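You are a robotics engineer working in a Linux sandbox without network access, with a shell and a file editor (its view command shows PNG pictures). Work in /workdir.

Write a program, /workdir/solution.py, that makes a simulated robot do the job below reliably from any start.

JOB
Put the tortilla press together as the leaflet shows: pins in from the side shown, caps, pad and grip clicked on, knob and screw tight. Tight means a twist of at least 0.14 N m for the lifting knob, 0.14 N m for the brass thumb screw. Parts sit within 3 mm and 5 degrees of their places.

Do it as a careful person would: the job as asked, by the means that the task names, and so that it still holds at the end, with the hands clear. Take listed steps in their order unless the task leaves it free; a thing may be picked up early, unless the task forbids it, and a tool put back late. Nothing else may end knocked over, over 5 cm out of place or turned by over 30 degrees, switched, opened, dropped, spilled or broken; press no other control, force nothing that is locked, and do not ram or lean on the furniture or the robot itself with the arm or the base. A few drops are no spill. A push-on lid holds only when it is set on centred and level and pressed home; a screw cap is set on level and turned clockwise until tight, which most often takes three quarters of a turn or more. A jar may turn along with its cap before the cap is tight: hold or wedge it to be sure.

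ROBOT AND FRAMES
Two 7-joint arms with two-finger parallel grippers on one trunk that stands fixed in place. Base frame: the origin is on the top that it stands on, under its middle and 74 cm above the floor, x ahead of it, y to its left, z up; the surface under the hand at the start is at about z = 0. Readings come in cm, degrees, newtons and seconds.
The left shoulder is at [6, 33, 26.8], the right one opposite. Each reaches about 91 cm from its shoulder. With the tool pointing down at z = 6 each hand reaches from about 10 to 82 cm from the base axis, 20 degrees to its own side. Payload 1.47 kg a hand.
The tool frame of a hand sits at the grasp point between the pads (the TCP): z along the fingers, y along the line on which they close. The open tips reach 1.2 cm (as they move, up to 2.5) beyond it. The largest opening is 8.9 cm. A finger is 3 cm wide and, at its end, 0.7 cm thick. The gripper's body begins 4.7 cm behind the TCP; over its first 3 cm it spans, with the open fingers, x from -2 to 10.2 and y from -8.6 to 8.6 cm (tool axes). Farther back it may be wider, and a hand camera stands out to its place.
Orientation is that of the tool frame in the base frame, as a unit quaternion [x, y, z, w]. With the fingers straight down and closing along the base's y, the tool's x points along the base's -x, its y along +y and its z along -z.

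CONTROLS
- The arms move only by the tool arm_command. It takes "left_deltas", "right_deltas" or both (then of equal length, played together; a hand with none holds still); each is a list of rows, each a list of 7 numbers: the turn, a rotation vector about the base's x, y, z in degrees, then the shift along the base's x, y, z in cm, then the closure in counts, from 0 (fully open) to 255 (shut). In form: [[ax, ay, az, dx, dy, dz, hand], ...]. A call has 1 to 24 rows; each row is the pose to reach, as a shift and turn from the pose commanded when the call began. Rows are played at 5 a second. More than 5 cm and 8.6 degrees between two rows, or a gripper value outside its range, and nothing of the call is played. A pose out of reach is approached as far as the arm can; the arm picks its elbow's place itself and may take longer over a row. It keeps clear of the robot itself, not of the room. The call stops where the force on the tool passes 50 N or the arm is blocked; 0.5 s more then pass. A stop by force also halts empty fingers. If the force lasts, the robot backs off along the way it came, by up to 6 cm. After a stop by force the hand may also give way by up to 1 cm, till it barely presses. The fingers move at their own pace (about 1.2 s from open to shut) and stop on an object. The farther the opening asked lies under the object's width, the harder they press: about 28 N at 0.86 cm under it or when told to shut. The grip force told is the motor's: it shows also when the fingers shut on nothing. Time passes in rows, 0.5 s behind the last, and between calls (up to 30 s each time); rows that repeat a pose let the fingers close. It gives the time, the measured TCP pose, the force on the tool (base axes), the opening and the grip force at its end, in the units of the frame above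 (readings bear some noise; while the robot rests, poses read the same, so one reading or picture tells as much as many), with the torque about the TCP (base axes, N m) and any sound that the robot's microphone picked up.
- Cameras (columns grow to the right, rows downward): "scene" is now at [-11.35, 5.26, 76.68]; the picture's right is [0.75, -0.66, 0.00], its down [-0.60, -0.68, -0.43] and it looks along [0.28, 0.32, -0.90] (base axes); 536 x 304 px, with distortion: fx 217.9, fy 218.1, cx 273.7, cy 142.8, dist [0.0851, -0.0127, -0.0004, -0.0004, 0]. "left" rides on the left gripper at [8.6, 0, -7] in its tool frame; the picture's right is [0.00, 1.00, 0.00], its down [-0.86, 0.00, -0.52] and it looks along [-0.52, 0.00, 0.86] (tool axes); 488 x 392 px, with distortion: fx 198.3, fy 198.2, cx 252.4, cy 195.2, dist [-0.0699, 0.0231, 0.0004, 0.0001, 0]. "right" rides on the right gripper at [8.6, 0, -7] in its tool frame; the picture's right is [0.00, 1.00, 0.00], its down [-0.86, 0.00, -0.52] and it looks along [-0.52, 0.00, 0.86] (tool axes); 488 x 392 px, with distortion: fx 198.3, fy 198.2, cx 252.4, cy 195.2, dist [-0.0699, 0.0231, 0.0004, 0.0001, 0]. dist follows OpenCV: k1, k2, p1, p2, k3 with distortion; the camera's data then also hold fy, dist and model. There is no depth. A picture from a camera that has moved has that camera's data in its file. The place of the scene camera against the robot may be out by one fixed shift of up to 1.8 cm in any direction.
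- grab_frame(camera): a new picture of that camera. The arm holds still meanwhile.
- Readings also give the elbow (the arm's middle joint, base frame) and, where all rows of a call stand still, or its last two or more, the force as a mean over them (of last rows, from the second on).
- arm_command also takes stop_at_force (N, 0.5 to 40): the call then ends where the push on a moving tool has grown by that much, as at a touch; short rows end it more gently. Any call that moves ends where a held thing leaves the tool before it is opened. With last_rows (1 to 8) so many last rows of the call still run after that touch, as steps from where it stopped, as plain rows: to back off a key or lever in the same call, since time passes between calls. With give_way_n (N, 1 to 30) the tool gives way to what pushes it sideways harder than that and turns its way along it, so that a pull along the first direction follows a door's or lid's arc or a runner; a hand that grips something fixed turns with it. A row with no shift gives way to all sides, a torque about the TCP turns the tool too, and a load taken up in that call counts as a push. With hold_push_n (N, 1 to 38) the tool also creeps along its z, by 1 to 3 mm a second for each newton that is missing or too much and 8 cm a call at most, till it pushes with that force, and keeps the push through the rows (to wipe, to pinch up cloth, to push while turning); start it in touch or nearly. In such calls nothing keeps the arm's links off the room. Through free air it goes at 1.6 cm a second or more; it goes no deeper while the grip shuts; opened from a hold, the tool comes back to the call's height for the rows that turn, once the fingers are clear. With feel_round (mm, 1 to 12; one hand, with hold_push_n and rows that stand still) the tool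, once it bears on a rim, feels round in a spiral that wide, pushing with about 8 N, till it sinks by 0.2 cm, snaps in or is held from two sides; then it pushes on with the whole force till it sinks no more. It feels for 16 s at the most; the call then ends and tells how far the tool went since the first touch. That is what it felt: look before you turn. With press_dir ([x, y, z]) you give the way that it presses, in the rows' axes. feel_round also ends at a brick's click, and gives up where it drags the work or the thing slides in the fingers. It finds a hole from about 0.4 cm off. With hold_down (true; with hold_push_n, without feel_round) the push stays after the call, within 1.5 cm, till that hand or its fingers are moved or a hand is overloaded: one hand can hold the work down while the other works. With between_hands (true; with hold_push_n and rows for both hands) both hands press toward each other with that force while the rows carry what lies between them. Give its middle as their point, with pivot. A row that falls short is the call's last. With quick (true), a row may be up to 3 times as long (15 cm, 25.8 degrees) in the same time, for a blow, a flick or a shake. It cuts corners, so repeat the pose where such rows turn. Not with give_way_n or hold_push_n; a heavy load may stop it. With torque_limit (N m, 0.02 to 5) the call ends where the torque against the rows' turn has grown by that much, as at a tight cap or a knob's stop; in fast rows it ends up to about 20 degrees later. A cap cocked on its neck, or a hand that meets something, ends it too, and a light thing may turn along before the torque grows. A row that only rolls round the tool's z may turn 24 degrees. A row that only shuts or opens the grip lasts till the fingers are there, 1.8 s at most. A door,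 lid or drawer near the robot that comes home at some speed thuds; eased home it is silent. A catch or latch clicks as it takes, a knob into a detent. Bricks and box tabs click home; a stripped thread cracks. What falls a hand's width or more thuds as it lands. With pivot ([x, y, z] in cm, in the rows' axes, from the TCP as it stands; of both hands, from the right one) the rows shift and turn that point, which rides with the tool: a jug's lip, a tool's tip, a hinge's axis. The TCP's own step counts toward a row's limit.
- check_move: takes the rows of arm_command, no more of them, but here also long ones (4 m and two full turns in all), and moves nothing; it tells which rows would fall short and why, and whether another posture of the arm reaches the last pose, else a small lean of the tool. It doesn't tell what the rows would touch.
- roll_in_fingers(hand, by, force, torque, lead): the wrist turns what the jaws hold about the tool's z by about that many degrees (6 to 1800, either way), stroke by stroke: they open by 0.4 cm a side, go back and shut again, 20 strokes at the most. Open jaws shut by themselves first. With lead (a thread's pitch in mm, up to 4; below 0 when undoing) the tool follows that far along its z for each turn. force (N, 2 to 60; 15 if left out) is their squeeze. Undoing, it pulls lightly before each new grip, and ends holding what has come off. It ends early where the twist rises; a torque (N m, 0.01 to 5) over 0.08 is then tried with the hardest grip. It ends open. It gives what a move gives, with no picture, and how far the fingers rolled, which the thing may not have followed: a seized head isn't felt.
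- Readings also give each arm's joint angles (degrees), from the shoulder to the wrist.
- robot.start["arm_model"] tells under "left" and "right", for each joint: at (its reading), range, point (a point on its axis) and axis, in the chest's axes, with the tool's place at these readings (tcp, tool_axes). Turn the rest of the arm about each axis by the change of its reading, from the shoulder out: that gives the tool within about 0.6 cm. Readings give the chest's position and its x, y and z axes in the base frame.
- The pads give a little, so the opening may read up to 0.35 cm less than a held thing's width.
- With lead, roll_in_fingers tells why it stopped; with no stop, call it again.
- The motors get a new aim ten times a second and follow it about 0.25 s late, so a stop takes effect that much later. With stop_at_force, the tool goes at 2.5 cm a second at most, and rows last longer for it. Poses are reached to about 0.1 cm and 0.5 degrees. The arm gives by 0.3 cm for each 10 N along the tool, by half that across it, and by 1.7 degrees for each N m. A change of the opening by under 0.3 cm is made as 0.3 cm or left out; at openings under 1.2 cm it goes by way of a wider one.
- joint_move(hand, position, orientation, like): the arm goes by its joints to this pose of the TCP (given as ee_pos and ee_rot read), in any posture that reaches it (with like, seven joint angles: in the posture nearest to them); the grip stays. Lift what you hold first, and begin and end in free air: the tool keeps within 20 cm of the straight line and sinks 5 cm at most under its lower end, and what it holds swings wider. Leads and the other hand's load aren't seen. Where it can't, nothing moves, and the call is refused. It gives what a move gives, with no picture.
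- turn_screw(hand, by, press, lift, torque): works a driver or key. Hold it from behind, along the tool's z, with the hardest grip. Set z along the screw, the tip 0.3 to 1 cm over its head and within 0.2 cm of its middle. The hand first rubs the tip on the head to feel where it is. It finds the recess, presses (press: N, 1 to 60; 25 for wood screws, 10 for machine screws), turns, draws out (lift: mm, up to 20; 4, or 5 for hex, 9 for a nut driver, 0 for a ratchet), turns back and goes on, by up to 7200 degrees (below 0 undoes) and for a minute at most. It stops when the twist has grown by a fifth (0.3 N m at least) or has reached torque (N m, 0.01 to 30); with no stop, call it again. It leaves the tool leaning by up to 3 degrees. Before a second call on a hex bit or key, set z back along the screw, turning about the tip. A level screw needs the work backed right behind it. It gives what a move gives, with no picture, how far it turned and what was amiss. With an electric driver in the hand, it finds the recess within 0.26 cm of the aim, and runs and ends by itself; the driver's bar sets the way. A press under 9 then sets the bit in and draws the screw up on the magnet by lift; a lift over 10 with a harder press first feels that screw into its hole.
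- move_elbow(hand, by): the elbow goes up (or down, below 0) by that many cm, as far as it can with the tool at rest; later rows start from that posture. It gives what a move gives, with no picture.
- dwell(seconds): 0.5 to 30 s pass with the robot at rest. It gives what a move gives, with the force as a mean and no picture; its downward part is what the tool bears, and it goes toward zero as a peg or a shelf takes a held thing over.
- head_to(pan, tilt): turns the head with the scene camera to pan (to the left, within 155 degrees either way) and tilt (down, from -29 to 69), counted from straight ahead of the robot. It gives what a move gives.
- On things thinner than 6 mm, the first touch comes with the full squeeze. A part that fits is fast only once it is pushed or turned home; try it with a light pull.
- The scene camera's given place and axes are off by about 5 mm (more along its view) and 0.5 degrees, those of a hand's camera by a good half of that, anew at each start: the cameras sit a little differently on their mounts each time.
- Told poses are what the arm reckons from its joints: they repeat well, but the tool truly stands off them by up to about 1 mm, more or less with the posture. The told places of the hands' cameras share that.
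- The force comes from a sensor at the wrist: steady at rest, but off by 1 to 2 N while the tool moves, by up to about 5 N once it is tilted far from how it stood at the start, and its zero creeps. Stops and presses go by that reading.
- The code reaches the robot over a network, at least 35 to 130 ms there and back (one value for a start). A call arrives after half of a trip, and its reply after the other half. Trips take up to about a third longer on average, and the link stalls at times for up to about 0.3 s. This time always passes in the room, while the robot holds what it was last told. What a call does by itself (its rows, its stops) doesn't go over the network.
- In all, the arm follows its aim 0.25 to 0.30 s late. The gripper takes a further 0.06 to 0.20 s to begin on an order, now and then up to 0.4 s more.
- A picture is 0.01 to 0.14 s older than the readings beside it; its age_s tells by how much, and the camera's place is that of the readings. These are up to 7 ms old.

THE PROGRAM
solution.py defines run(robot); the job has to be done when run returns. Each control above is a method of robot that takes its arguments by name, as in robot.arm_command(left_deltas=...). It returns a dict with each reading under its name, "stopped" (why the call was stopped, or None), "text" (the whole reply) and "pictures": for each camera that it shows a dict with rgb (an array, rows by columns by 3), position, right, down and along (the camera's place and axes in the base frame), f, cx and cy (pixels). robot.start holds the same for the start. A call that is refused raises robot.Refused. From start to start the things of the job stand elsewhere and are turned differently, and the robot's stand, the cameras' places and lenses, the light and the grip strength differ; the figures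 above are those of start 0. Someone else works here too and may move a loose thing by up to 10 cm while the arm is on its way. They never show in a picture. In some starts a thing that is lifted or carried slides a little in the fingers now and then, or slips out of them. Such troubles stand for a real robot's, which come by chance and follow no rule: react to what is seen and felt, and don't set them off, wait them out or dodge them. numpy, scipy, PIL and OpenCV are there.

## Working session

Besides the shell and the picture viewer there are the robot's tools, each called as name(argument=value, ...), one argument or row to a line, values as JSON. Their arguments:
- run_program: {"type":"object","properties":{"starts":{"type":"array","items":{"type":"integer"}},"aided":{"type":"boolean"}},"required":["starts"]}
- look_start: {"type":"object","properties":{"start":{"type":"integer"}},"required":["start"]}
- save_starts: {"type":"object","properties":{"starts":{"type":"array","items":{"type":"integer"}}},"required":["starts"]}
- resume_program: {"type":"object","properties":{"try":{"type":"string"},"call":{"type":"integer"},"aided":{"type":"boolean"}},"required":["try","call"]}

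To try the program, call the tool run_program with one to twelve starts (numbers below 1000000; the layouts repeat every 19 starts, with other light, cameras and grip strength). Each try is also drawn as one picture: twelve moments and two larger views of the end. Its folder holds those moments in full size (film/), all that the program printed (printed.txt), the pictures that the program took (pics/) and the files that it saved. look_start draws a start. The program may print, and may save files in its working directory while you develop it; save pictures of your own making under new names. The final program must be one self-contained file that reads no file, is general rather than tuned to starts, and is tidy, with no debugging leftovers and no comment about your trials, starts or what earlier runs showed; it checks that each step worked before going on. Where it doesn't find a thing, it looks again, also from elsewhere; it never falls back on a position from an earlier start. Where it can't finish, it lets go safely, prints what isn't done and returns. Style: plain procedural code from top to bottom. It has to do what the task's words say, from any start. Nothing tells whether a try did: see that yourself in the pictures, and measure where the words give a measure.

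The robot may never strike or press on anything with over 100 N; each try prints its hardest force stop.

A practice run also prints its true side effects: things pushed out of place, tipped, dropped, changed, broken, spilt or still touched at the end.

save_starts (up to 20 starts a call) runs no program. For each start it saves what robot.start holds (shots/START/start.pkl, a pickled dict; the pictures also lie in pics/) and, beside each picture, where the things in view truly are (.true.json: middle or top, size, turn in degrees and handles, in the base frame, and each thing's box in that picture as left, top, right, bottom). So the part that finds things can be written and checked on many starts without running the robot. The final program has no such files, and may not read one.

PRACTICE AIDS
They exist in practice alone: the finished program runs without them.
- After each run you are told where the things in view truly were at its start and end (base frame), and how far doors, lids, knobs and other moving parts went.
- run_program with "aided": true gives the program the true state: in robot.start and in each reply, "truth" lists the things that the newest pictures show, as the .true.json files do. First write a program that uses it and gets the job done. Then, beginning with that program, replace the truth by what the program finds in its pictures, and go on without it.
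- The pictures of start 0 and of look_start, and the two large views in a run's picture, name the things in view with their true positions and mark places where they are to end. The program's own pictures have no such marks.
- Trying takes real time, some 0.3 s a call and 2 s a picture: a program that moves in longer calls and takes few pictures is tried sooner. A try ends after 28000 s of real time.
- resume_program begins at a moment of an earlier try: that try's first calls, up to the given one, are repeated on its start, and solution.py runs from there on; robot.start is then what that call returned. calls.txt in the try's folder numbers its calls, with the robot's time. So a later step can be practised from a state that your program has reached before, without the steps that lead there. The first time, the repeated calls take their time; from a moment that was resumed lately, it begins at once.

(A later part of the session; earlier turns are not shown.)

```bash
cd /workdir; cat src/a_*.py src/b_*.py src/c_*.py
```

```text
"""Assembles the tortilla press in the order of its leaflet. Lengths are in cm, angles in degrees."""
import itertools

import cv2
import numpy as np
from scipy.spatial.transform import Rotation

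X, Y, Z = np.eye(3)
inverse = np.linalg.inv


# ---------------------------------------------------------------- geometry

def unit(v):
    v = np.asarray(v, float)
    return v / (np.linalg.norm(v, axis=-1, keepdims=True) + 1e-12)


def turn(axis, degrees):
    return Rotation.from_rotvec(unit(axis) * np.radians(degrees)).as_matrix()


def frame(position=(0, 0, 0), axes=np.eye(3)):
    T = np.eye(4)
    T[:3, :3], T[:3, 3] = axes, position
    return T


def flat(x, y, yaw, z=0.0):
    return frame((x, y, z), turn(Z, yaw))


def shifted(T, vector):
    return frame(vector) @ T


def at(T, points):
    return np.asarray(points, float) @ T[:3, :3].T + T[:3, 3]


def nudge(step):
    """The frame of a small shift (cm) and turn (radians)."""
    return frame(step[:3], Rotation.from_rotvec(step[3:]).as_matrix())


def heading(v):
    return float(np.degrees(np.arctan2(v[1], v[0])))


def wrap(degrees):
    return (degrees + 180.0) % 360.0 - 180.0


def angle(a, b):
    return float(np.degrees(np.arccos(np.clip(unit(a) @ unit(b), -1, 1))))


def rotation_between(A, B):
    return np.degrees(Rotation.from_matrix(B[:3, :3] @ A[:3, :3].T).as_rotvec())


def axes_about(z, x=None):
    """Axes with the given z, and x as near to the given one as it can be."""
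    z = unit(z)
    x = np.eye(3)[np.argmin(abs(z))] if x is None else np.asarray(x, float)
    x = unit(x - z * (x @ z))
    return np.column_stack([x, np.cross(z, x), z])


# ---------------------------------------------------------------- shapes
# A part is a list of convex pieces. Each has sharp edges (points with their directions), planes that
# bound it, for hiding what lies behind, and, if it is round, the data for its outline.

SPACING = 0.2


def line(a, b):
    a, b = np.array(a, float), np.array(b, float)
    n = max(2, int(np.linalg.norm(b - a) / SPACING + 0.37))
    return {"points": a + np.outer((np.arange(n) + 0.5) / n, b - a), "along": np.tile(unit(b - a), (n, 1))}


def ring(centre, normal, radius, first=0.0, last=360.0):
    u, v, _ = axes_about(normal).T
    n = int(np.clip(np.radians(last - first) * radius / SPACING + 0.37, 14, 150))
    t = np.radians(first + (last - first) * (np.arange(n) + 0.5) / n)[:, None]
    return {"points": np.array(centre, float) + radius * (np.cos(t) * u + np.sin(t) * v),
            "along": np.cos(t) * v - np.sin(t) * u}


def joined(edges, **more):
    return {"points": np.vstack([np.zeros((0, 3))] + [e["points"] for e in edges]),
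            "along": np.vstack([np.zeros((0, 3))] + [e["along"] for e in edges]), **more}


def prism(section, x0, x1, edges=True):
    """A convex anticlockwise section in y and z, drawn out along x."""
    lines, planes = [], [[1, 0, 0, x1], [-1, 0, 0, -x0]]
    for a, b in zip(section, section[1:] + section[:1]):
        normal = unit([0, b[1] - a[1], a[0] - b[0]])
        planes.append([*normal, normal[1:] @ a])
        lines += [line((x0, *a), (x1, *a)), line((x0, *a), (x0, *b)), line((x1, *a), (x1, *b))]
    corners = np.array([(x, *corner) for corner in section for x in (x0, x1)], float)
    return joined(lines if edges else [], planes=np.array(planes, float), corners=corners)


def block(x0, x1, y0, y1, z0, z1, edges=True):
    return prism([(y0, z0), (y1, z0), (y1, z1), (y0, z1)], min(x0, x1), max(x0, x1), edges)


def rod(a, b, ra, rb=None, ends=(True, True)):
    a, b, rb = np.array(a, float), np.array(b, float), ra if rb is None else rb
    u, v, w = axes_about(b - a).T
    sides = 32 if ra > 3 else 16
    t = np.linspace(0, 2 * np.pi, sides, endpoint=False)[:, None]
    out = np.cos(t) * u + np.sin(t) * v
    normals = unit(out + w * (ra - rb) / np.linalg.norm(b - a))
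    planes = np.c_[normals, np.sum(normals * (a + out * ra * np.cos(np.pi / sides)), axis=1)]
    planes = np.vstack([planes, [*w, w @ b], [*-w, -w @ a]])
    rims = [ring(c, w, r) for c, r, wanted in zip((a, b), (ra, rb), ends) if wanted]
    return joined(rims, planes=planes, corners=np.vstack([a + ra * out, b + rb * out]), round=(a, b, ra, rb))


def upright(x, y, z0, z1, r0, r1=None, ends=(True, True)):
    return rod((x, y, z0), (x, y, z1), r0, r1, ends)


def placed(part, T):
    """A part's pieces in those axes in which its frame is T."""
    pieces = []
    for piece in part:
        pieces.append({"points": at(T, piece["points"]), "along": piece["along"] @ T[:3, :3].T})
        if "planes" in piece:
            normals = piece["planes"][:, :3] @ T[:3, :3].T
            pieces[-1].update(planes=np.c_[normals, piece["planes"][:, 3] + normals @ T[:3, 3]], corners=at(T, piece["corners"]))
        if "round" in piece:
            pieces[-1]["round"] = (*at(T, piece["round"][:2]), *piece["round"][2:])
    return pieces


def edges_from(part, eye):
    """The sharp edges of a part, and the outlines of its round pieces as seen from the eye."""
    edges = list(part)
    for piece in part:
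        if "round" in piece:
            a, b, ra, rb = piece["round"]
            u, v, w = axes_about(b - a, eye - a).T
            lean = (ra - rb) / np.linalg.norm(b - a)
            c = np.clip((ra - lean * (eye - a) @ w) / max((eye - a) @ u, 1e-6), -1, 1)
            for side in (-1, 1):
                out = c * u + side * np.sqrt(1 - c * c) * v
                edges.append(line(a + ra * out, b + rb * out))
    edges = joined(edges)
    return edges["points"], edges["along"]


def hidden_by(part, eye, points):
    hidden = np.zeros(len(points), bool)
    for piece in part:
        if "planes" in piece:
            normals, limits = piece["planes"][:, :3], piece["planes"][:, 3] - 0.025
            rate = (eye - points) @ normals.T
            cut = (limits - points @ normals.T) / np.where(abs(rate) < 1e-9, 1e-9, rate)
            enter = np.where(rate <= -1e-9, cut, 0).max(axis=1)
            leave = np.where(rate > -1e-9, cut, 1).min(axis=1)
            hidden |= np.maximum(enter, 0) < leave
    return hidden


# ---------------------------------------------------------------- the parts
# The press has its origin under the middle of the base; y points to the plate's hinge, x to the liner's tab.
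# Round parts have their origin at the end that goes on first, and z pointing away from it.

HINGE_Y, HINGE_Z, LUG_X = 9.6, 3.6, 2.9
BOARD_TOP = 0.8
OPEN_GAP = 8.9


def base_shape():
    part = [upright(0, 0, 0.5, 2.15, 7.8, ends=(True, False)), ring((0, 0, 2.56), Z, 7.8, 14, 346),
            ring((0, 0, 2.56), Z, 7.13, 14, 346)]
    for end in (-1, 1):
        top, half = (3.33, LUG_X) if end > 0 else (3.44, 2.73)
        part += [block(-LUG_X, LUG_X, *sorted((end * 7.0, end * 11.4)), 0.5, 2.4, edges=False),
                 block(-LUG_X, LUG_X, *sorted((end * 10.85, end * 11.4)), 2.3, 3.33, edges=False),
                 line((-half, end * 11.4, top), (half, end * 11.4, top)),
                 line((-half, end * 10.85, top), (half, end * 10.85, top)),
                 line((-LUG_X, end * 11.4, 0.5), (LUG_X, end * 11.4, 0.5))]
        for side in (-1, 1):
            inner, outer, y = side * 1.89, side * 2.89, end * HINGE_Y
            part += [line((side * half, end * 11.4, top), (side * half, end * 10.85, top)),
                     line((outer, end * 11.4, 0.5), (outer, end * 11.4, 3.33)),
                     line((outer, end * 7.3, 0.5), (outer, end * 11.4, 0.5)),
                     line((outer, end * 7.3, 2.4), (outer, end * 8.4, 2.4)),
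                     line((outer, end * 8.4, 2.4), (inner, end * 8.4, 2.4)),
                     rod((inner, y, HINGE_Z), (outer, y, HINGE_Z), 1.18, ends=(False, False)),
                     block(inner, outer, y - 1.18, y + 1.18, 2.3, HINGE_Z, edges=False)]
            for x in (inner, outer):
                part += [ring((x, y, HINGE_Z), X, 1.18, 0, 180), ring((x, y, HINGE_Z), X, 0.44),
                         line((x, end * 8.42, 2.4), (x, end * 8.42, HINGE_Z))]
    return part


def board_shape():
    part = [block(-10.5, 10.5, -14, 14, 0, BOARD_TOP), block(-8.4, -6.7, 6.2, 7.2, BOARD_TOP, 5.2, edges=False),
            upright(6.4, 10.8, BOARD_TOP, 2.05, 0.9, ends=(False, True))]
    part += [block(x - 0.3, x + 0.3, y - 0.7, y + 0.7, BOARD_TOP, 2.1, edges=False) for x in (-0.55, 3.8) for y in (-11.42, -6.42)]
    part += [block(8.5, 8.95, y - 0.1, y + 0.1, BOARD_TOP, 1.8, edges=False) for y in (-12.42, -10.42, -7.42, -5.42)]
    return part + [block(x - 0.1, x + 0.1, y - 0.3, y + 0.3, BOARD_TOP, 1.8, edges=False) for x in (-2.15, 0.45) for y in (3.1, 8.4)]


def barrel(y, z):
    return [rod((-1.8, y, z), (1.8, y, z), 1.19), ring((-1.8, y, z), X, 0.43), ring((1.8, y, z), X, 0.43)]


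def bore(z, radius):
    return ring((0, 0, z), Z, radius)


SHAPES = {
    "base": base_shape(),
    "liner": [upright(0, 0, 0, 0.35, 7.0, ends=(False, False)), ring((0, 0, 0.35), Z, 7.0, 13.5, 346.5),
              line((6.85, 1.6, 0.35), (8.6, 1.6, 0.35)), line((6.85, -1.6, 0.35), (8.6, -1.6, 0.35)),
              block(8.62, 9.98, -1.6, 1.6, 0, 2.4)],
    "plate": [upright(0, 0, 0, 0.58, 7.8, ends=(False, True)), block(-0.55, 0.55, -5.45, 7.4, 0.55, 2.07),
              upright(0, 0, 0.58, 2.16, 1.2), upright(0, 0, 2.16, 3.05, 0.37),
              upright(-5, -2.2, 0.58, 1.12, 0.79), upright(-5, -2.2, 1.12, 2.26, 0.24),
              upright(5, -2.2, 0.58, 1.85, 0.9), ring((5, -2.2, 1.85), Z, 0.3),
              block(-1.8, 1.8, 7.0, 9.2, 0.2, 1.28)] + barrel(HINGE_Y, 1.1),
    "lever": [prism([(2.37, 2.62), (12.5, 2.62), (12.5, 3.87), (1.13, 3.87)], -0.68, 0.68),
              prism([(-0.45, 0.8), (1.03, 0.8), (2.37, 2.62), (1.13, 3.87)], -0.68, 0.68),
              rod((0, 12.5, 3.25), (0, 19.36, 3.25), 0.59, ends=(False, False)),
              rod((0, 19.36, 3.25), (0, 19.65, 3.25), 0.59, 0.4, ends=(False, True))] + barrel(0, 0),
    "pin": [upright(0, 0, 0, 0.35, 0.14, 0.28, ends=(True, False)), upright(0, 0, 0.35, 7.3, 0.28, ends=(False, False)),
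            upright(0, 0, 7.3, 9.1, 0.78)],
    "cap": [upright(0, 0, 0, 1.78, 0.79), bore(0, 0.36)],
    "grip": [upright(0, 0, 0, 7.5, 1.09), upright(0, 0, 7.5, 7.8, 1.09, 0.82, ends=(False, True)), bore(0, 0.73)],
    "pad": [upright(0, 0, 0, 1.27, 1.2), upright(0, 0, 1.27, 1.4, 1.2, 1.05, ends=(False, False)), bore(0, 0.45)],
    "knob": [upright(0, 0, 0, 1.6, 0.78), upright(0, 0, 1.6, 2.6, 1.39),
             upright(0, 0, 2.6, 2.9, 1.39, 1.1, ends=(False, True)), bore(0, 0.3)],
    "screw": [upright(0, 0, 0, 1.0, 0.27), upright(0, 0, 1.0, 1.5, 0.6), upright(0, 0, 1.5, 2.62, 1.25)],
    "board": board_shape(),
}
CORNERS = {kind: np.vstack([piece["corners"] for piece in part if "corners" in piece]) for kind, part in SHAPES.items()}
MIDDLE = {kind: (points.min(axis=0) + points.max(axis=0)) / 2 for kind, points in CORNERS.items()}
COLOUR = {"base": "red", "board": "brown", "liner": "white", "plate": "metal", "lever": "metal", "pin": "metal",
          "cap": "blue", "grip": "dark", "pad": "white", "knob": "dark", "screw": "gold"}
BULK = {**MIDDLE, "knob": 2.0 * Z, "screw": 1.95 * Z}   # the middle of what shows most
# The tilts of the axis at which a round part can lie at rest, and some at which it may lean on something.
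RESTS = {"pin": (85.5,), "cap": (90, 0, 180), "grip": (90,), "pad": (0, 180, 90), "knob": (0, 180, 90, 69),
         "screw": (0, 180, 90, 57)}
LEANS = {"pin": (68, 103), "grip": (68, 112)}

# Each part's place in the press: the part that bears it, and its frame there.
SEATS = {
    "liner": ("base", frame((0, 0, 2.2))),
    "plate": ("base", frame((0, 0, 2.55))),
    "back pin": ("base", frame((4.3, HINGE_Y, HINGE_Z), axes_about(-X, Z))),
    "back cap": ("base", frame((3.05, HINGE_Y, HINGE_Z), axes_about(X, Z))),
    "pad": ("plate", frame((0, 0, 2.16))),
    "knob": ("plate", frame((-5, -2.2, 1.12))),
    "screw": ("plate", frame((5, -2.2, 0.85))),
    "lever": ("base", frame((0, -HINGE_Y, HINGE_Z))),
    "front pin": ("base", frame((4.3, -HINGE_Y, HINGE_Z), axes_about(-X, Z))),
    "front cap": ("base", frame((3.05, -HINGE_Y, HINGE_Z), axes_about(X, Z))),
    "grip": ("lever", frame((0, 12.45, 3.25), axes_about(Y, Z))),
}
# The cradles of the parts board.
CRADLES = {
    "lever": frame((-7.55, -10.5, 2.0)),
    "grip": frame((-0.85, 1.8, 1.9), axes_about(Y, Z)),
    "back pin": frame((6.35, -6.42, 2.1), axes_about(-X, Z)),
    "front pin": frame((6.35, -11.42, 2.1), axes_about(-X, Z)),
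    "back cap": frame((7.95, -6.42, 1.6), axes_about(X, Z)),
    "front cap": frame((7.95, -11.42, 1.6), axes_about(X, Z)),
}


def kind_of(name):
    return name.split()[-1]


def shape_of(name):
    return SHAPES[kind_of(name)]


def middle_of(name, T):
    return at(T, MIDDLE[kind_of(name)])


def resting(name, middle, yaw, tilt=0.0, floor=0.0):
    """The frame of a part that lies on a floor with its middle over a point."""
    kind = kind_of(name)
    R = turn(Z, yaw) @ turn(Y, tilt) @ turn(X, -11.2 if kind == "lever" else 0)
    lowest = 0.0 if kind == "base" else (CORNERS[kind] @ R[2]).min()
    return frame((*(np.asarray(middle)[:2] - (R @ MIDDLE[kind])[:2]), floor - lowest), R)


def rest_of(name, T):
    return min(RESTS.get(kind_of(name), (0,)), key=lambda tilt: abs(tilt - angle(T[:3, 2], Z)))


def tip_reach(opening):
    """How far the finger tips reach beyond the tool's origin."""
    return np.sqrt(5.5 ** 2 - (3.55 - (OPEN_GAP - opening) / 2) ** 2) - 3.0


def finger_shapes(opening):
    """The pads, with their edges, and the rest of the gripper as far as it hides things."""
    tip, part = tip_reach(opening), []
    for side in (-1, 1):
        y = side * opening / 2
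        part += [block(-1.5, 1.5, *sorted((y, y + side * 0.72)), tip - 3.7, tip),
                 block(-1.2, 1.2, *sorted((y + side * 0.3, y + side * 1.4)), tip - 5.0, tip - 1.6, edges=False),
                 block(-1.8, 1.8, *sorted((y + side * 0.1, y + side * 2.2)), -5.0, tip - 3.4, edges=False),
                 block(-1.8, 1.8, *sorted((y + side * 0.5, y + side * 5.0)), -7.0, -2.9, edges=False)]
    return part + [block(-2.3, 2.3, -5.5, 5.5, -8, -4.5, edges=False)]
```

```bash
cd /workdir; cat src/d_*.py src/e_*.py src/f_*.py src/g_*.py
```

```text
# ---------------------------------------------------------------- cameras

MOUNT = {}   # each hand camera's frame in its tool's axes


def make_view(picture, camera, tool_frame, opening, robot_parts, loads):
    told = Rotation.from_matrix(np.column_stack([picture["right"], picture["down"], picture["along"]])).as_matrix()
    MOUNT.setdefault(camera, inverse(tool_frame) @ frame(picture["position"], told))
    return {"camera": camera, "tool": tool_frame, "gap": opening, "hand": (finger_shapes(opening), tool_frame),
            "rgb": picture["rgb"], "soft": cv2.GaussianBlur(picture["rgb"].astype(np.float32), (0, 0), 0.7),
            "focal": np.array([picture["f"], picture.get("fy", picture["f"])]),
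            "centre": np.array([picture["cx"], picture["cy"]]),
            "dist": np.array(picture.get("dist", np.zeros(5)), float), "robot": robot_parts, "loads": loads}


def eye_of(view):
    return view["tool"] @ MOUNT[view["camera"]]


def pixels(view, local):
    """Where points that are given in the camera's axes show in its picture."""
    k1, k2, p1, p2, k3 = view["dist"]
    depth = np.maximum(local[..., 2], 0.05)
    x, y = np.clip(local[..., 0] / depth, -2, 2), np.clip(local[..., 1] / depth, -2, 2)
    r = x * x + y * y
    radial = 1 + r * (k1 + r * (k2 + r * k3))
    bent = np.stack([x * radial + 2 * p1 * x * y + p2 * (r + 2 * x * x),
                     y * radial + 2 * p2 * x * y + p1 * (r + 2 * y * y)], axis=-1)
    return view["centre"] + view["focal"] * bent


def project(view, points):
    return pixels(view, at(inverse(eye_of(view)), points))


def sample(image, uv):
    uv = np.asarray(uv, np.float32)
    rows = uv.reshape(-1, uv.shape[-2], 2)
    values = cv2.remap(image, rows, None, cv2.INTER_LINEAR, borderMode=cv2.BORDER_REPLICATE)
    return values.reshape(uv.shape[:-1] + image.shape[2:])


def in_picture(view, uv, margin=3):
    height, width = view["rgb"].shape[:2]
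    return (uv[..., 0] > margin) & (uv[..., 0] < width - 1 - margin) & (uv[..., 1] > margin) & (uv[..., 1] < height - 1 - margin)


def edge_offsets(view, uv, normals, reach):
    """Offset along each normal to the likeliest colour edge within reach (pixels), and that edge's strength."""
    steps = np.arange(-reach - 1.5, reach + 1.51, 0.5)
    across = uv[:, None] + steps[:, None] * normals[:, None]
    along = (normals[:, ::-1] * [1, -1])[:, None]
    profile = sum(sample(view["soft"], across + k * along) for k in (-1.0, 0.0, 1.0)) / 3
    level = (profile[:, 2:] + profile[:, :-2]).mean(axis=2) / 2
    slope = np.linalg.norm(profile[:, 2:] - profile[:, :-2], axis=2) / np.sqrt(level + 25) * 10
    before, middle, after = slope[:, :-2], slope[:, 1:-1], slope[:, 2:]
    where = steps[2:-2] + 0.25 * (after - before) / np.maximum(2 * middle - before - after, 1e-6)
    worth = np.minimum(middle, 30) * np.exp(-1.5 * (where / (reach + 0.5)) ** 2) * ((middle >= before) & (middle > after))
    rows, best = np.arange(len(uv)), worth.argmax(axis=1)
    found = worth[rows, best] > 0
    return np.where(found, where[rows, best], 0.0), np.where(found, middle[rows, best], 0.0)


# ---------------------------------------------------------------- fitting shapes to pictures

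# How freely a fit may shift (cm) and turn (radians) a part, along and about the axes of its pivot.
ON_FLOOR = np.array([1.0, 1.0, 0.03, 0.003, 0.003, 0.2])
ANYHOW = np.array([1.0, 1.0, 0.6, 0.2, 0.2, 0.2])
AS_TAKEN = np.array([0.1, 0.03, 0.005, 0.001, 0.001, 0.005])
SLID = np.array([0.05, 0.03, 0.3, 0.001, 0.004, 0.005])
IN_PLACE = np.array([0.4, 0.4, 0.08, 0.003, 0.003, 0.015])
HINGED = np.array([0.12, 0.12, 0.06, 0.005, 0.005, 0.03])
# How far (pixels) the rounds of a fit look for edges.
WIDE, NARROW = (8, 6, 4, 3, 2, 1.5), (4, 3, 2, 1.5)
# Fresh starts for a fit that may have caught the wrong edges.
NEARBY = [flat(*start) for start in ((0, 0, 0), (0.7, 0, 0), (-0.7, 0, 0), (0, 0.7, 0), (0, -0.7, 0), (0, 0, 4), (0, 0, -4))]


def seen_edges(view, part, T, others=()):
    """The edge points of a part at T that a view shows: in the part's axes, in pixels, and their normals there."""
    eye = eye_of(view)
    local = inverse(eye) @ T
    origin = at(inverse(T), eye[:3, 3])
    points, along = edges_from(part, origin)
    keep = in_picture(view, pixels(view, at(local, points))) & (at(local, points)[:, 2] > 2)
    points, along = points[keep], along[keep]
    for other, place in [(part, T), view["hand"], *others]:
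        keep = ~hidden_by(other, at(inverse(place), eye[:3, 3]), at(inverse(place) @ T, points))
        points, along = points[keep], along[keep]
    uv = pixels(view, at(local, points))
    direction = pixels(view, at(local, points + 0.01 * along)) - uv
    return points, uv, unit(direction)[:, ::-1] * [1, -1]


def slopes(view, local, points, uv, normals):
    """How the points move along their normals for each small shift and turn of their frame."""
    moved = [pixels(view, at(local @ nudge(step), points)) for step in np.eye(6) * 1e-4]
    return np.column_stack([np.sum((m - uv) * normals, axis=1) for m in moved]) / 1e-4


def edge_weights(offsets, strengths, reach):
    return np.clip((strengths - 2.5) / 10, 0, 1) / (1 + (offsets / (0.3 * reach)) ** 2)


def fit(part, T, views, freedom, pivot, reaches, others=(), held=False):
    """Moves a part's frame till its edges lie on those of the pictures. Gives the frame and the share that do.

    For a held part, the frame and the pivot are given in the tool's axes."""
    total, share = np.zeros(6), 0.0
    for reach in reaches:
        H, g, met = np.diag(1 / freedom ** 2), -total / freedom ** 2, []
        for view in views:
            carrier = view["tool"] if held else np.eye(4)
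            points, uv, normals = seen_edges(view, part, carrier @ T, [*others, *([] if held else view["loads"])])
            if len(points) < 6:
                continue
            offsets, strengths = edge_offsets(view, uv, normals, reach)
            J = slopes(view, inverse(eye_of(view)) @ carrier @ pivot, at(inverse(pivot) @ T, points), uv, normals)
            weights = edge_weights(offsets, strengths, reach) * 0.5
            H, g = H + J.T @ (J * weights[:, None]), g + J.T @ (weights * offsets)
            met.append((abs(offsets) < 1.1) & (strengths > 4))
        if not met:
            return T, 0.0
        step = np.linalg.solve(H, g)
        T, total, share = pivot @ nudge(step) @ inverse(pivot) @ T, total + step, float(np.concatenate(met).mean())
    return T, share


def finger_edges(opening):
    """Points and directions of those edges of the fingers that stand out against the room."""
    tip, y, edges = tip_reach(opening) - 0.208, opening / 2 + 0.018, []
    ends = [((-1.2, y, tip + 0.096), (1.2, y, tip + 0.096)), ((-1.514, y, tip - 3.3), (-1.514, y, tip - 0.4)),
            ((1.5, y + 0.3, tip), (1.5, y + 0.6, tip)), ((1.5, y + 0.679, tip - 1.3), (1.5, y + 0.679, tip - 0.2))]
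    if opening < 6:
        ends += [((1.2, y + 1.182, tip - 3.0), (1.2, y + 1.182, tip - 2.1)),
                 ((1.2, y + 0.95, tip - 1.461), (1.2, y + 1.1, tip - 1.461))]
    for mirror in ([1, 1, 1], [1, -1, 1]):
        edges += [line(np.multiply(a, mirror), np.multiply(b, mirror)) for a, b in ends]
    return joined(edges)


def fit_mount(views):
    """How a camera truly sits on its hand, from the hand's own fingers. Gives its frame and the share of edges met."""
    told = MOUNT[views[0]["camera"]]
    spread, best = np.array([0.25, 0.25, 0.3, 0.004, 0.004, 0.004]), (told, 0.0)
    for start in [np.zeros(3), *(0.3 * np.eye(3)), *(-0.3 * np.eye(3))]:
        error = np.r_[start, 0, 0, 0]
        for reach in (*WIDE, 1.5):
            H, g, met = np.diag(1 / spread ** 2), -error / spread ** 2, []
            for view in views:
                local, edges = inverse(told @ nudge(error)), finger_edges(view["gap"])
                points = at(local, edges["points"])
                uv = pixels(view, points)
                normals = unit(pixels(view, at(local, edges["points"] + 0.01 * edges["along"])) - uv)[:, ::-1] * [1, -1]
                offsets, strengths = edge_offsets(view, uv, normals, reach)
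                J, weights = -slopes(view, np.eye(4), points, uv, normals), 2 * edge_weights(offsets, strengths, reach)
                H, g = H + J.T @ (J * weights[:, None]), g + J.T @ (weights * offsets)
                met.append(np.exp(-(offsets / 0.7) ** 2) * (strengths > 4))
            error = error + np.linalg.solve(H, g)
        best = max(best, (told @ nudge(error), np.concatenate(met).mean()), key=lambda result: result[1])
    return best


# ---------------------------------------------------------------- the arms' geometry

HANDS = ("left", "right")
OTHER = {"left": "right", "right": "left"}
SHOULDER = {"left": np.array([6.0, 33.0, 26.8]), "right": np.array([6.0, -33.0, 26.8])}
LINKS = np.array([[0, 0, 0], [0, 0, 0], [0, 0, 29.3], [5.25, 0, 0], [-7.75, 0, 34.25], [0, 0, 0], [-7.6, 0, 9.7]])
JOINT_LOW = np.array([-171, -112, -171, 1, -171, -91, -171.0])
JOINT_HIGH = np.array([171, 114, 171, 178.5, 171, 174, 171.0])


def chain(hand, joints):
    """For rows of joint angles: the tool's frames, and the place and axis of each joint."""
    side = -1.0 if hand == "left" else 1.0
    R, p, places, axes = np.tile(np.eye(3), (len(joints), 1, 1)), SHOULDER[hand], [], []
    for i, angles in enumerate(np.radians(joints).T):
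        p, axis = p + R @ LINKS[i], Y if i % 2 else Z * side
        places.append(p)
        axes.append(R @ axis)
        R = R @ Rotation.from_rotvec(np.outer(angles, axis)).as_matrix()
    tools = np.tile(np.eye(4), (len(joints), 1, 1))
    tools[:, :3, :3], tools[:, :3, 3] = R * [-1, -1, 1], p + R[:, :, 2] * 15.0
    return tools, np.stack(places, axis=1), np.stack(axes, axis=1)


def postures(hand, tools):
    """Joint angles, with the elbow up, for each of some tool frames; and which of the frames they reach."""
    side = -1.0 if hand == "left" else 1.0
    wrist = tools[:, :3, 3] - tools[:, :3, 2] * 24.7 - SHOULDER[hand]
    q = np.tile([0, -10, 0, 120, 0, 70, 0.0], (len(tools), 1))
    q[:, 0] = side * np.degrees(np.arctan2(wrist[:, 1], wrist[:, 0]))
    rest = chain(hand, q)[0][:, :3, :3].transpose(0, 2, 1) @ tools[:, :3, :3]
    q[:, 6] = side * np.degrees(np.arctan2(rest[:, 1, 0] - rest[:, 0, 1], rest[:, 0, 0] + rest[:, 1, 1]))
    for count in range(32):
        reached, places, axes = chain(hand, q)
        turns = Rotation.from_matrix(tools[:, :3, :3] @ reached[:, :3, :3].transpose(0, 2, 1)).as_rotvec()
        error = np.c_[tools[:, :3, 3] - reached[:, :3, 3], 20 * turns]
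        J = np.concatenate([np.cross(axes, reached[:, None, :3, 3] - places), 20 * axes], axis=2)
        if count > 20:
            J *= ((q > JOINT_LOW) & (q < JOINT_HIGH))[:, :, None]
        solver = J @ np.linalg.inv(J.transpose(0, 2, 1) @ J + 0.3 * np.eye(6))
        step = np.degrees(solver @ error[:, :, None])
        if count < 18:
            step += (np.eye(7) - solver @ J.transpose(0, 2, 1)) @ (q * [0, 0, -0.5, 0, -0.1, 0, 0])[:, :, None]
        q = q + step[:, :, 0] / np.maximum(1, abs(step).max(axis=1) / 20)
        q[:, 6] = wrap(q[:, 6])
        q = np.clip(q, JOINT_LOW, JOINT_HIGH)
    return q, np.linalg.norm(error, axis=1) < 0.05


def pointing_down(position, yaw, lean=0.0):
    """The tool pointing down with its camera towards yaw, its tip swung away from that side by lean."""
    return frame(position, turn(Z, yaw) @ turn(Y, lean) @ np.diag([1.0, -1.0, -1.0]))


def robot_shapes(joints, viewer):
    """The trunk and the arms, roughly, as they may show in the picture of one hand's camera."""
    part = [upright(0, 0, 0, 8, 5.8), rod((0, 0, 8), (-3, 0, 25), 4.5), rod((-3, 0, 25), (-6, 0, 45), 4.5)]
    for hand in HANDS:
        tools, places, _ = chain(hand, np.array([joints[hand]], float))
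        foot, links = SHOULDER[hand] * [1, 1, 0], places[0]
        bones = [(foot, links[1], 5.6), (links[1], links[2], 8), (links[3], links[4], 6.5)]
        if hand != viewer:
            bones.append((links[5], tools[0, :3, 3], 11))
        part.append(upright(foot[0], foot[1], 0, 1.5, 6.8))
        part += [rod(a + (b - a) * k / 4, a + (b - a) * (k + 1) / 4, r) for a, b, r in bones for k in range(4)]
    return part


# ---------------------------------------------------------------- finding parts by their colours

CELL = 0.25
CORNER = np.array([-15.0, -60.0])
GRID = np.stack(np.meshgrid(np.arange(380), np.arange(680), indexing="ij"), axis=-1) * CELL + CORNER
WOOD = {}


def cells(points):
    """Row and column indices of points in the maps of the table."""
    index = np.rint((np.asarray(points)[..., :2] - CORNER) / CELL).astype(np.int32)
    return np.clip(index[..., 0], 0, GRID.shape[0] - 1), np.clip(index[..., 1], 0, GRID.shape[1] - 1)


def fill_hull(image, uv, value):
    hull = cv2.convexHull(np.rint(uv * 8).astype(np.int32))
    cv2.fillConvexPoly(image, hull, float(value), shift=3)


def covered(view, part, T):
    """The pixels that a shape covers."""
    mask, local = np.zeros(view["rgb"].shape[:2], np.uint8), inverse(eye_of(view)) @ T
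    for piece in part:
        if "corners" in piece and at(local, piece["corners"])[:, 2].min() > 1.5:
            fill_hull(mask, pixels(view, at(local, piece["corners"])), 1)
    return mask


def grown(mask, by):
    return cv2.dilate(mask, cv2.getStructuringElement(cv2.MORPH_ELLIPSE, (2 * by + 1, 2 * by + 1)))


def ramp(values, start, end):
    return np.clip((values - start) / (end - start), 0, 1)


def colours(view):
    """How much each pixel looks like each sort of surface, judged against the table's wood; and which show the room."""
    if "colours" not in view:
        own = [covered(view, part, T) for part, T in (view["hand"], (view["robot"], np.eye(4)), *view["loads"])]
        room = 1 - grown(np.max(own, axis=0), 3)
        red, green, blue = np.log(view["soft"] + 6).transpose(2, 0, 1)
        tones = np.stack([green, red - green, green - blue], axis=-1)
        wood = WOOD.get(view["camera"], np.array([4.8, 0.2, 0.35]))
        for tolerance in ([0.7, 0.1, 0.12], [0.3, 0.05, 0.06]):
            alike = (abs(tones - wood) < tolerance).all(axis=-1) & (room > 0)
            if alike.mean() > 0.04:
                bright = tones[alike][tones[alike][:, 0] > np.percentile(tones[alike][:, 0], 90) - 0.35]
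                wood = np.median(bright, axis=0)
        WOOD.setdefault(view["camera"], wood)
        light, warm, yellow = (tones - wood).transpose(2, 0, 1)
        grey = ramp(warm, -0.05, -0.12) * ramp(yellow, -0.12, -0.21) * ramp(yellow, -0.62, -0.5)
        glint = ramp(view["soft"][..., 0], 225, 245) * ramp(yellow, -0.1, 0.05) * ramp(light, 0.4, 0.55)
        view["colours"] = {
            "room": room.astype(np.float32), "light": light,
            "white": grey * ramp(light, -0.25, 0.1), "metal": grey * ramp(light, -0.7, -0.4), "dark": grey * ramp(light, -0.15, -0.45),
            "gold": np.maximum(ramp(yellow, 0.15, 0.35) * ramp(abs(warm), 0.2, 0.13), glint),
            "blue": ramp(yellow, -0.48, -0.62), "red": ramp(warm - yellow, 0.3, 0.45) * ramp(yellow, -0.05, -0.12),
            "wood": ramp(abs(warm), 0.12, 0.07) * ramp(abs(yellow), 0.2, 0.12) * ramp(light, -0.6, -0.35),
            "brown": ramp(abs(warm - 0.05), 0.14, 0.09) * ramp(abs(yellow + 0.09), 0.16, 0.1) * ramp(light, -0.15, -0.35)}
    return view["colours"]


def shows(view, point):
    local = at(inverse(eye_of(view)), [point])
    uv = pixels(view, local)
    return bool(local[0, 2] > 2 and in_picture(view, uv, 8)[0] and sample(colours(view)["room"], uv[None])[0, 0] > 0.5)


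def from_above(views, sorts, height):
    """Maps of some sorts of surface on a level plane, and of where any view shows that plane."""
    sums = np.zeros(GRID.shape[:2] + (len(sorts) + 1,), np.float32)
    plane = np.dstack([GRID, np.full(GRID.shape[:2], height)])
    for view in views:
        local = at(inverse(eye_of(view)), plane)
        uv, tones = pixels(view, local), colours(view)
        steep = (eye_of(view)[2, 3] - height) / np.linalg.norm(local, axis=-1)
        weight = sample(tones["room"], uv) * in_picture(view, uv) * (local[..., 2] > 2) * steep ** 8
        sums += np.dstack([sample(tones[sort], uv) * weight for sort in sorts] + [weight])
    seen = sums[..., -1] > 1e-3
    return [sums[..., i] / np.maximum(sums[..., -1], 1e-3) * seen for i in range(len(sorts))], seen.astype(np.float32)


def likely_places(name, views, allowed, count):
    """The middles and yaws at which the outline of a part fits its colour best, seen from above."""
    kind = kind_of(name)
    small = kind in ("cap", "pad", "knob", "screw")
    sorts = {COLOUR[kind]} | {COLOUR[disc] for disc in ("liner", "plate") if BEARER.get(disc) == name}
    (wood, brown, *own), seen = from_above(views, ("wood", "brown", *sorts), 0.8 if kind in ("liner", "plate", "board") else 1.6)
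    own, half = np.minimum(sum(own), 1), int((np.ptp(CORNERS[kind], axis=0).max() * 0.65 + 2.5) / CELL)
    best, best_yaw = np.full(own.shape, -9.0, np.float32), np.zeros(own.shape)
    for yaw in [0] if small else range(0, 360, 10):
        inside, T = np.zeros((2 * half + 1,) * 2, np.uint8), resting(name, (0, 0), yaw, RESTS.get(kind, (0,))[0])
        for piece in shape_of(name):
            if "corners" in piece:
                fill_hull(inside, at(T, piece["corners"])[:, 1::-1] / CELL + half, 1)
        around = grown(inside, 6) - grown(inside, 2)
        if small:
            inside = 1 - grown(1 - inside, 1)
        share = [cv2.filter2D(layer, -1, (mask / mask.sum()).astype(np.float32), borderType=cv2.BORDER_CONSTANT)
                 for layer, mask in ((own, inside), (seen, inside), (own, around), (np.minimum(wood + brown, 1), around), (seen, around))]
        score = share[0] / np.maximum(share[1], 0.7) + (0.5 * share[3] - share[2]) / np.maximum(share[4], 0.5)
        best, best_yaw = np.maximum(best, score), np.where(score > best, yaw, best_yaw)
    best[~allowed] = -9
    places = []
    for _ in range(count):
        peak = np.unravel_index(best.argmax(), best.shape)
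        if best[peak] > 0.5:
            places.append((GRID[peak], best_yaw[peak], float(best[peak])))
        best[np.linalg.norm(GRID - GRID[peak], axis=-1) < (3 if small else 8)] = -9
    return places


def colour_match(name, T, views):
    """How much more of the part's colour lies inside its outline than around it."""
    inner, outer = [], []
    for view in views:
        tones, mask = colours(view), covered(view, shape_of(name), T)
        free = tones["room"] > 0
        for part, place in borne_by(name, T):
            free &= covered(view, part, place) == 0
        own = tones[COLOUR[kind_of(name)]]
        inner.append(own[free & (grown(1 - mask, 1) == 0)])
        outer.append(own[free & (grown(mask, 4) > grown(mask, 1))])
    inner, outer = np.concatenate(inner), np.concatenate(outer)
    return float(inner.mean() - outer.mean()) if min(len(inner), len(outer)) > 5 else 0.0


def ends_match(name, T, views):
    """Above zero where the part's open end shows a hole and its closed end none, below zero the other way round."""
    kind, votes = kind_of(name), [0.0]
    if kind not in ("pad", "cap", "grip"):
        return 0.0
    radius, length = CORNERS[kind][:, 0].max(), CORNERS[kind][:, 2].max()
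    for view in views:
        for end, outward in ((0.0, -1), (length, 1)):
            centre = at(T, (0, 0, end))
            facing = unit(eye_of(view)[:3, 3] - centre) @ T[:3, 2] * outward
            spots = project(view, at(T, np.vstack([ring((0, 0, end), Z, share * radius)["points"][:14] for share in (0.2, 0.8)])))
            if facing > 0.25 and in_picture(view, spots).all() and sample(colours(view)["room"], spots[None]).min() > 0:
                light = sample(colours(view)["light"], spots[None])[0]
                hole = ramp(np.median(light[14:]) - np.percentile(light[:14], 30), 0.04, 0.16)
                votes.append(-outward * (2 * hole - 1))
    return float(np.sum(votes) / max(1, len(votes) - 1))


def fit_thing(name, T, views, freedom=ON_FLOOR, pivot=None, reaches=WIDE, whole=True):
    """Fits a thing among its neighbours; if whole, together with the parts that are known to be fast on it."""
    riders = [other for other in family(name) if whole and other in DONE]
    part = shape_of(name) + [piece for other in riders for piece in placed(shape_of(other), inverse(WORLD[name]) @ WORLD[other])]
    pivot = frame(middle_of(name, T)) if pivot is None else pivot
    return fit(part, T, views, freedom, pivot, reaches, neighbours(name, T, riders))


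def judged(name, T, views, freedom=ON_FLOOR, reaches=WIDE):
    """Fits a thing; gives a mark for the fit, at best about 2, and the frame."""
    T, share = fit_thing(name, T, views, freedom, reaches=reaches)
    return share + colour_match(name, T, views) + 0.2 * ends_match(name, T, views), T


def best_rest(name, point, floor, views):
    """Tries all the ways in which a round part can lie where the views show it at a point. Gives the best mark and frame."""
    kind, sight = kind_of(name), point - np.mean([eye_of(view)[:3, 3] for view in views], axis=0)
    tries = []
    for tilt in RESTS[kind] + LEANS.get(kind, ()):
        for yaw in [0] if tilt in (0, 180) else range(0, 360, 30):
            T = resting(name, point, yaw, tilt, floor)
            bulk = at(T, BULK[kind])
            T = shifted(T, point + sight * (bulk[2] - point[2]) / sight[2] - bulk)
            T, share = fit(shape_of(name), T, views, ON_FLOOR, frame(at(T, BULK[kind])), (8, 5, 3))
            tries.append((share + colour_match(name, T, views) + (tilt in (0, 180)), tilt, T))
    found = []
    for _, tilt, T in sorted(tries, key=lambda tried: -tried[0])[:7]:
        if tilt in RESTS[kind]:
            found.append(judged(name, T, views, reaches=NARROW))
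        mark, T = judged(name, T, views, ANYHOW)
        lowest = at(T, CORNERS[kind])[:, 2].min()
        if len(views) > 1 and lowest > -0.2 and (lowest > floor + 0.6 or abs(angle(T[:3, 2], Z) - rest_of(name, T)) > 9):
            found.append((mark - 0.2, T))
    return max(found, key=lambda tried: tried[0], default=(0.0, None))


def stripe_match(T, views):
    """How much whiter the front wall of a base is than its back wall."""
    whiteness = [0.0]
    for view in views:
        spots = project(view, at(T, [[(x, end * 11.15, 3.4) for x in np.linspace(-2, 2, 9)] for end in (-1, 1)]))
        shown = in_picture(view, spots) * sample(colours(view)["room"], spots)
        grey = sample(colours(view)["metal"] * ramp(colours(view)["light"], -0.5, -0.2), spots)
        whiteness.append(float(np.mean((grey - 0.3) * shown, axis=1) @ [1, -1]))
    return max(whiteness, key=abs)


def search(name, views, allowed):
    """Looks for a part all over some views. Gives the best mark and frame."""
    kind, found = kind_of(name), [(0.0, None)]
    floors = heights({other: T for other, T in all_but(name).items() if other in ("base", "board", "liner", "plate")})
    for middle, yaw, score in likely_places(name, views, allowed, 3):
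        near = [view for view in views if shows(view, (*middle, 1.0))]
        near = sorted(near, key=lambda view: np.linalg.norm(eye_of(view)[:2, 3] - middle))[:3]
        if not near:
            continue
        floor = 0.0 if kind in ("base", "board") else float(np.median(floors[np.linalg.norm(GRID - middle, axis=-1) < 1]))
        if kind in RESTS:
            tries = [best_rest(name, np.r_[middle, 1.6], floor, near)]
        elif kind in ("liner", "plate"):
            tries = [judged(name, resting(name, middle, yaw, 0, floor) @ flat(0, 0, turned), near) for turned in range(0, 360, 30)]
        else:
            starts = NEARBY if family(name) and score > 0.9 else NEARBY[:1]
            tries = [judged(name, resting(name, middle, yaw + turned, 0, floor) @ start, near) for turned in (0, 180) for start in starts]
        if kind in ("base", "board") and name in WORLD:
            tries = [(mark + 0.2 * T[:3, 0] @ WORLD[name][:3, 0], T) for mark, T in tries]
        elif kind == "base":
            tries = [(mark + 0.4 * stripe_match(T, near), T) for mark, T in tries]
        elif kind == "board":
            tries = [(mark + 0.2 * sum(colour_match(part, T @ CRADLES[part], near) for part in CRADLES), T) for mark, T in tries]
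        found += [(mark + score - 1.3, T) for mark, T in tries]
    return max(found, key=lambda tried: tried[0])
```

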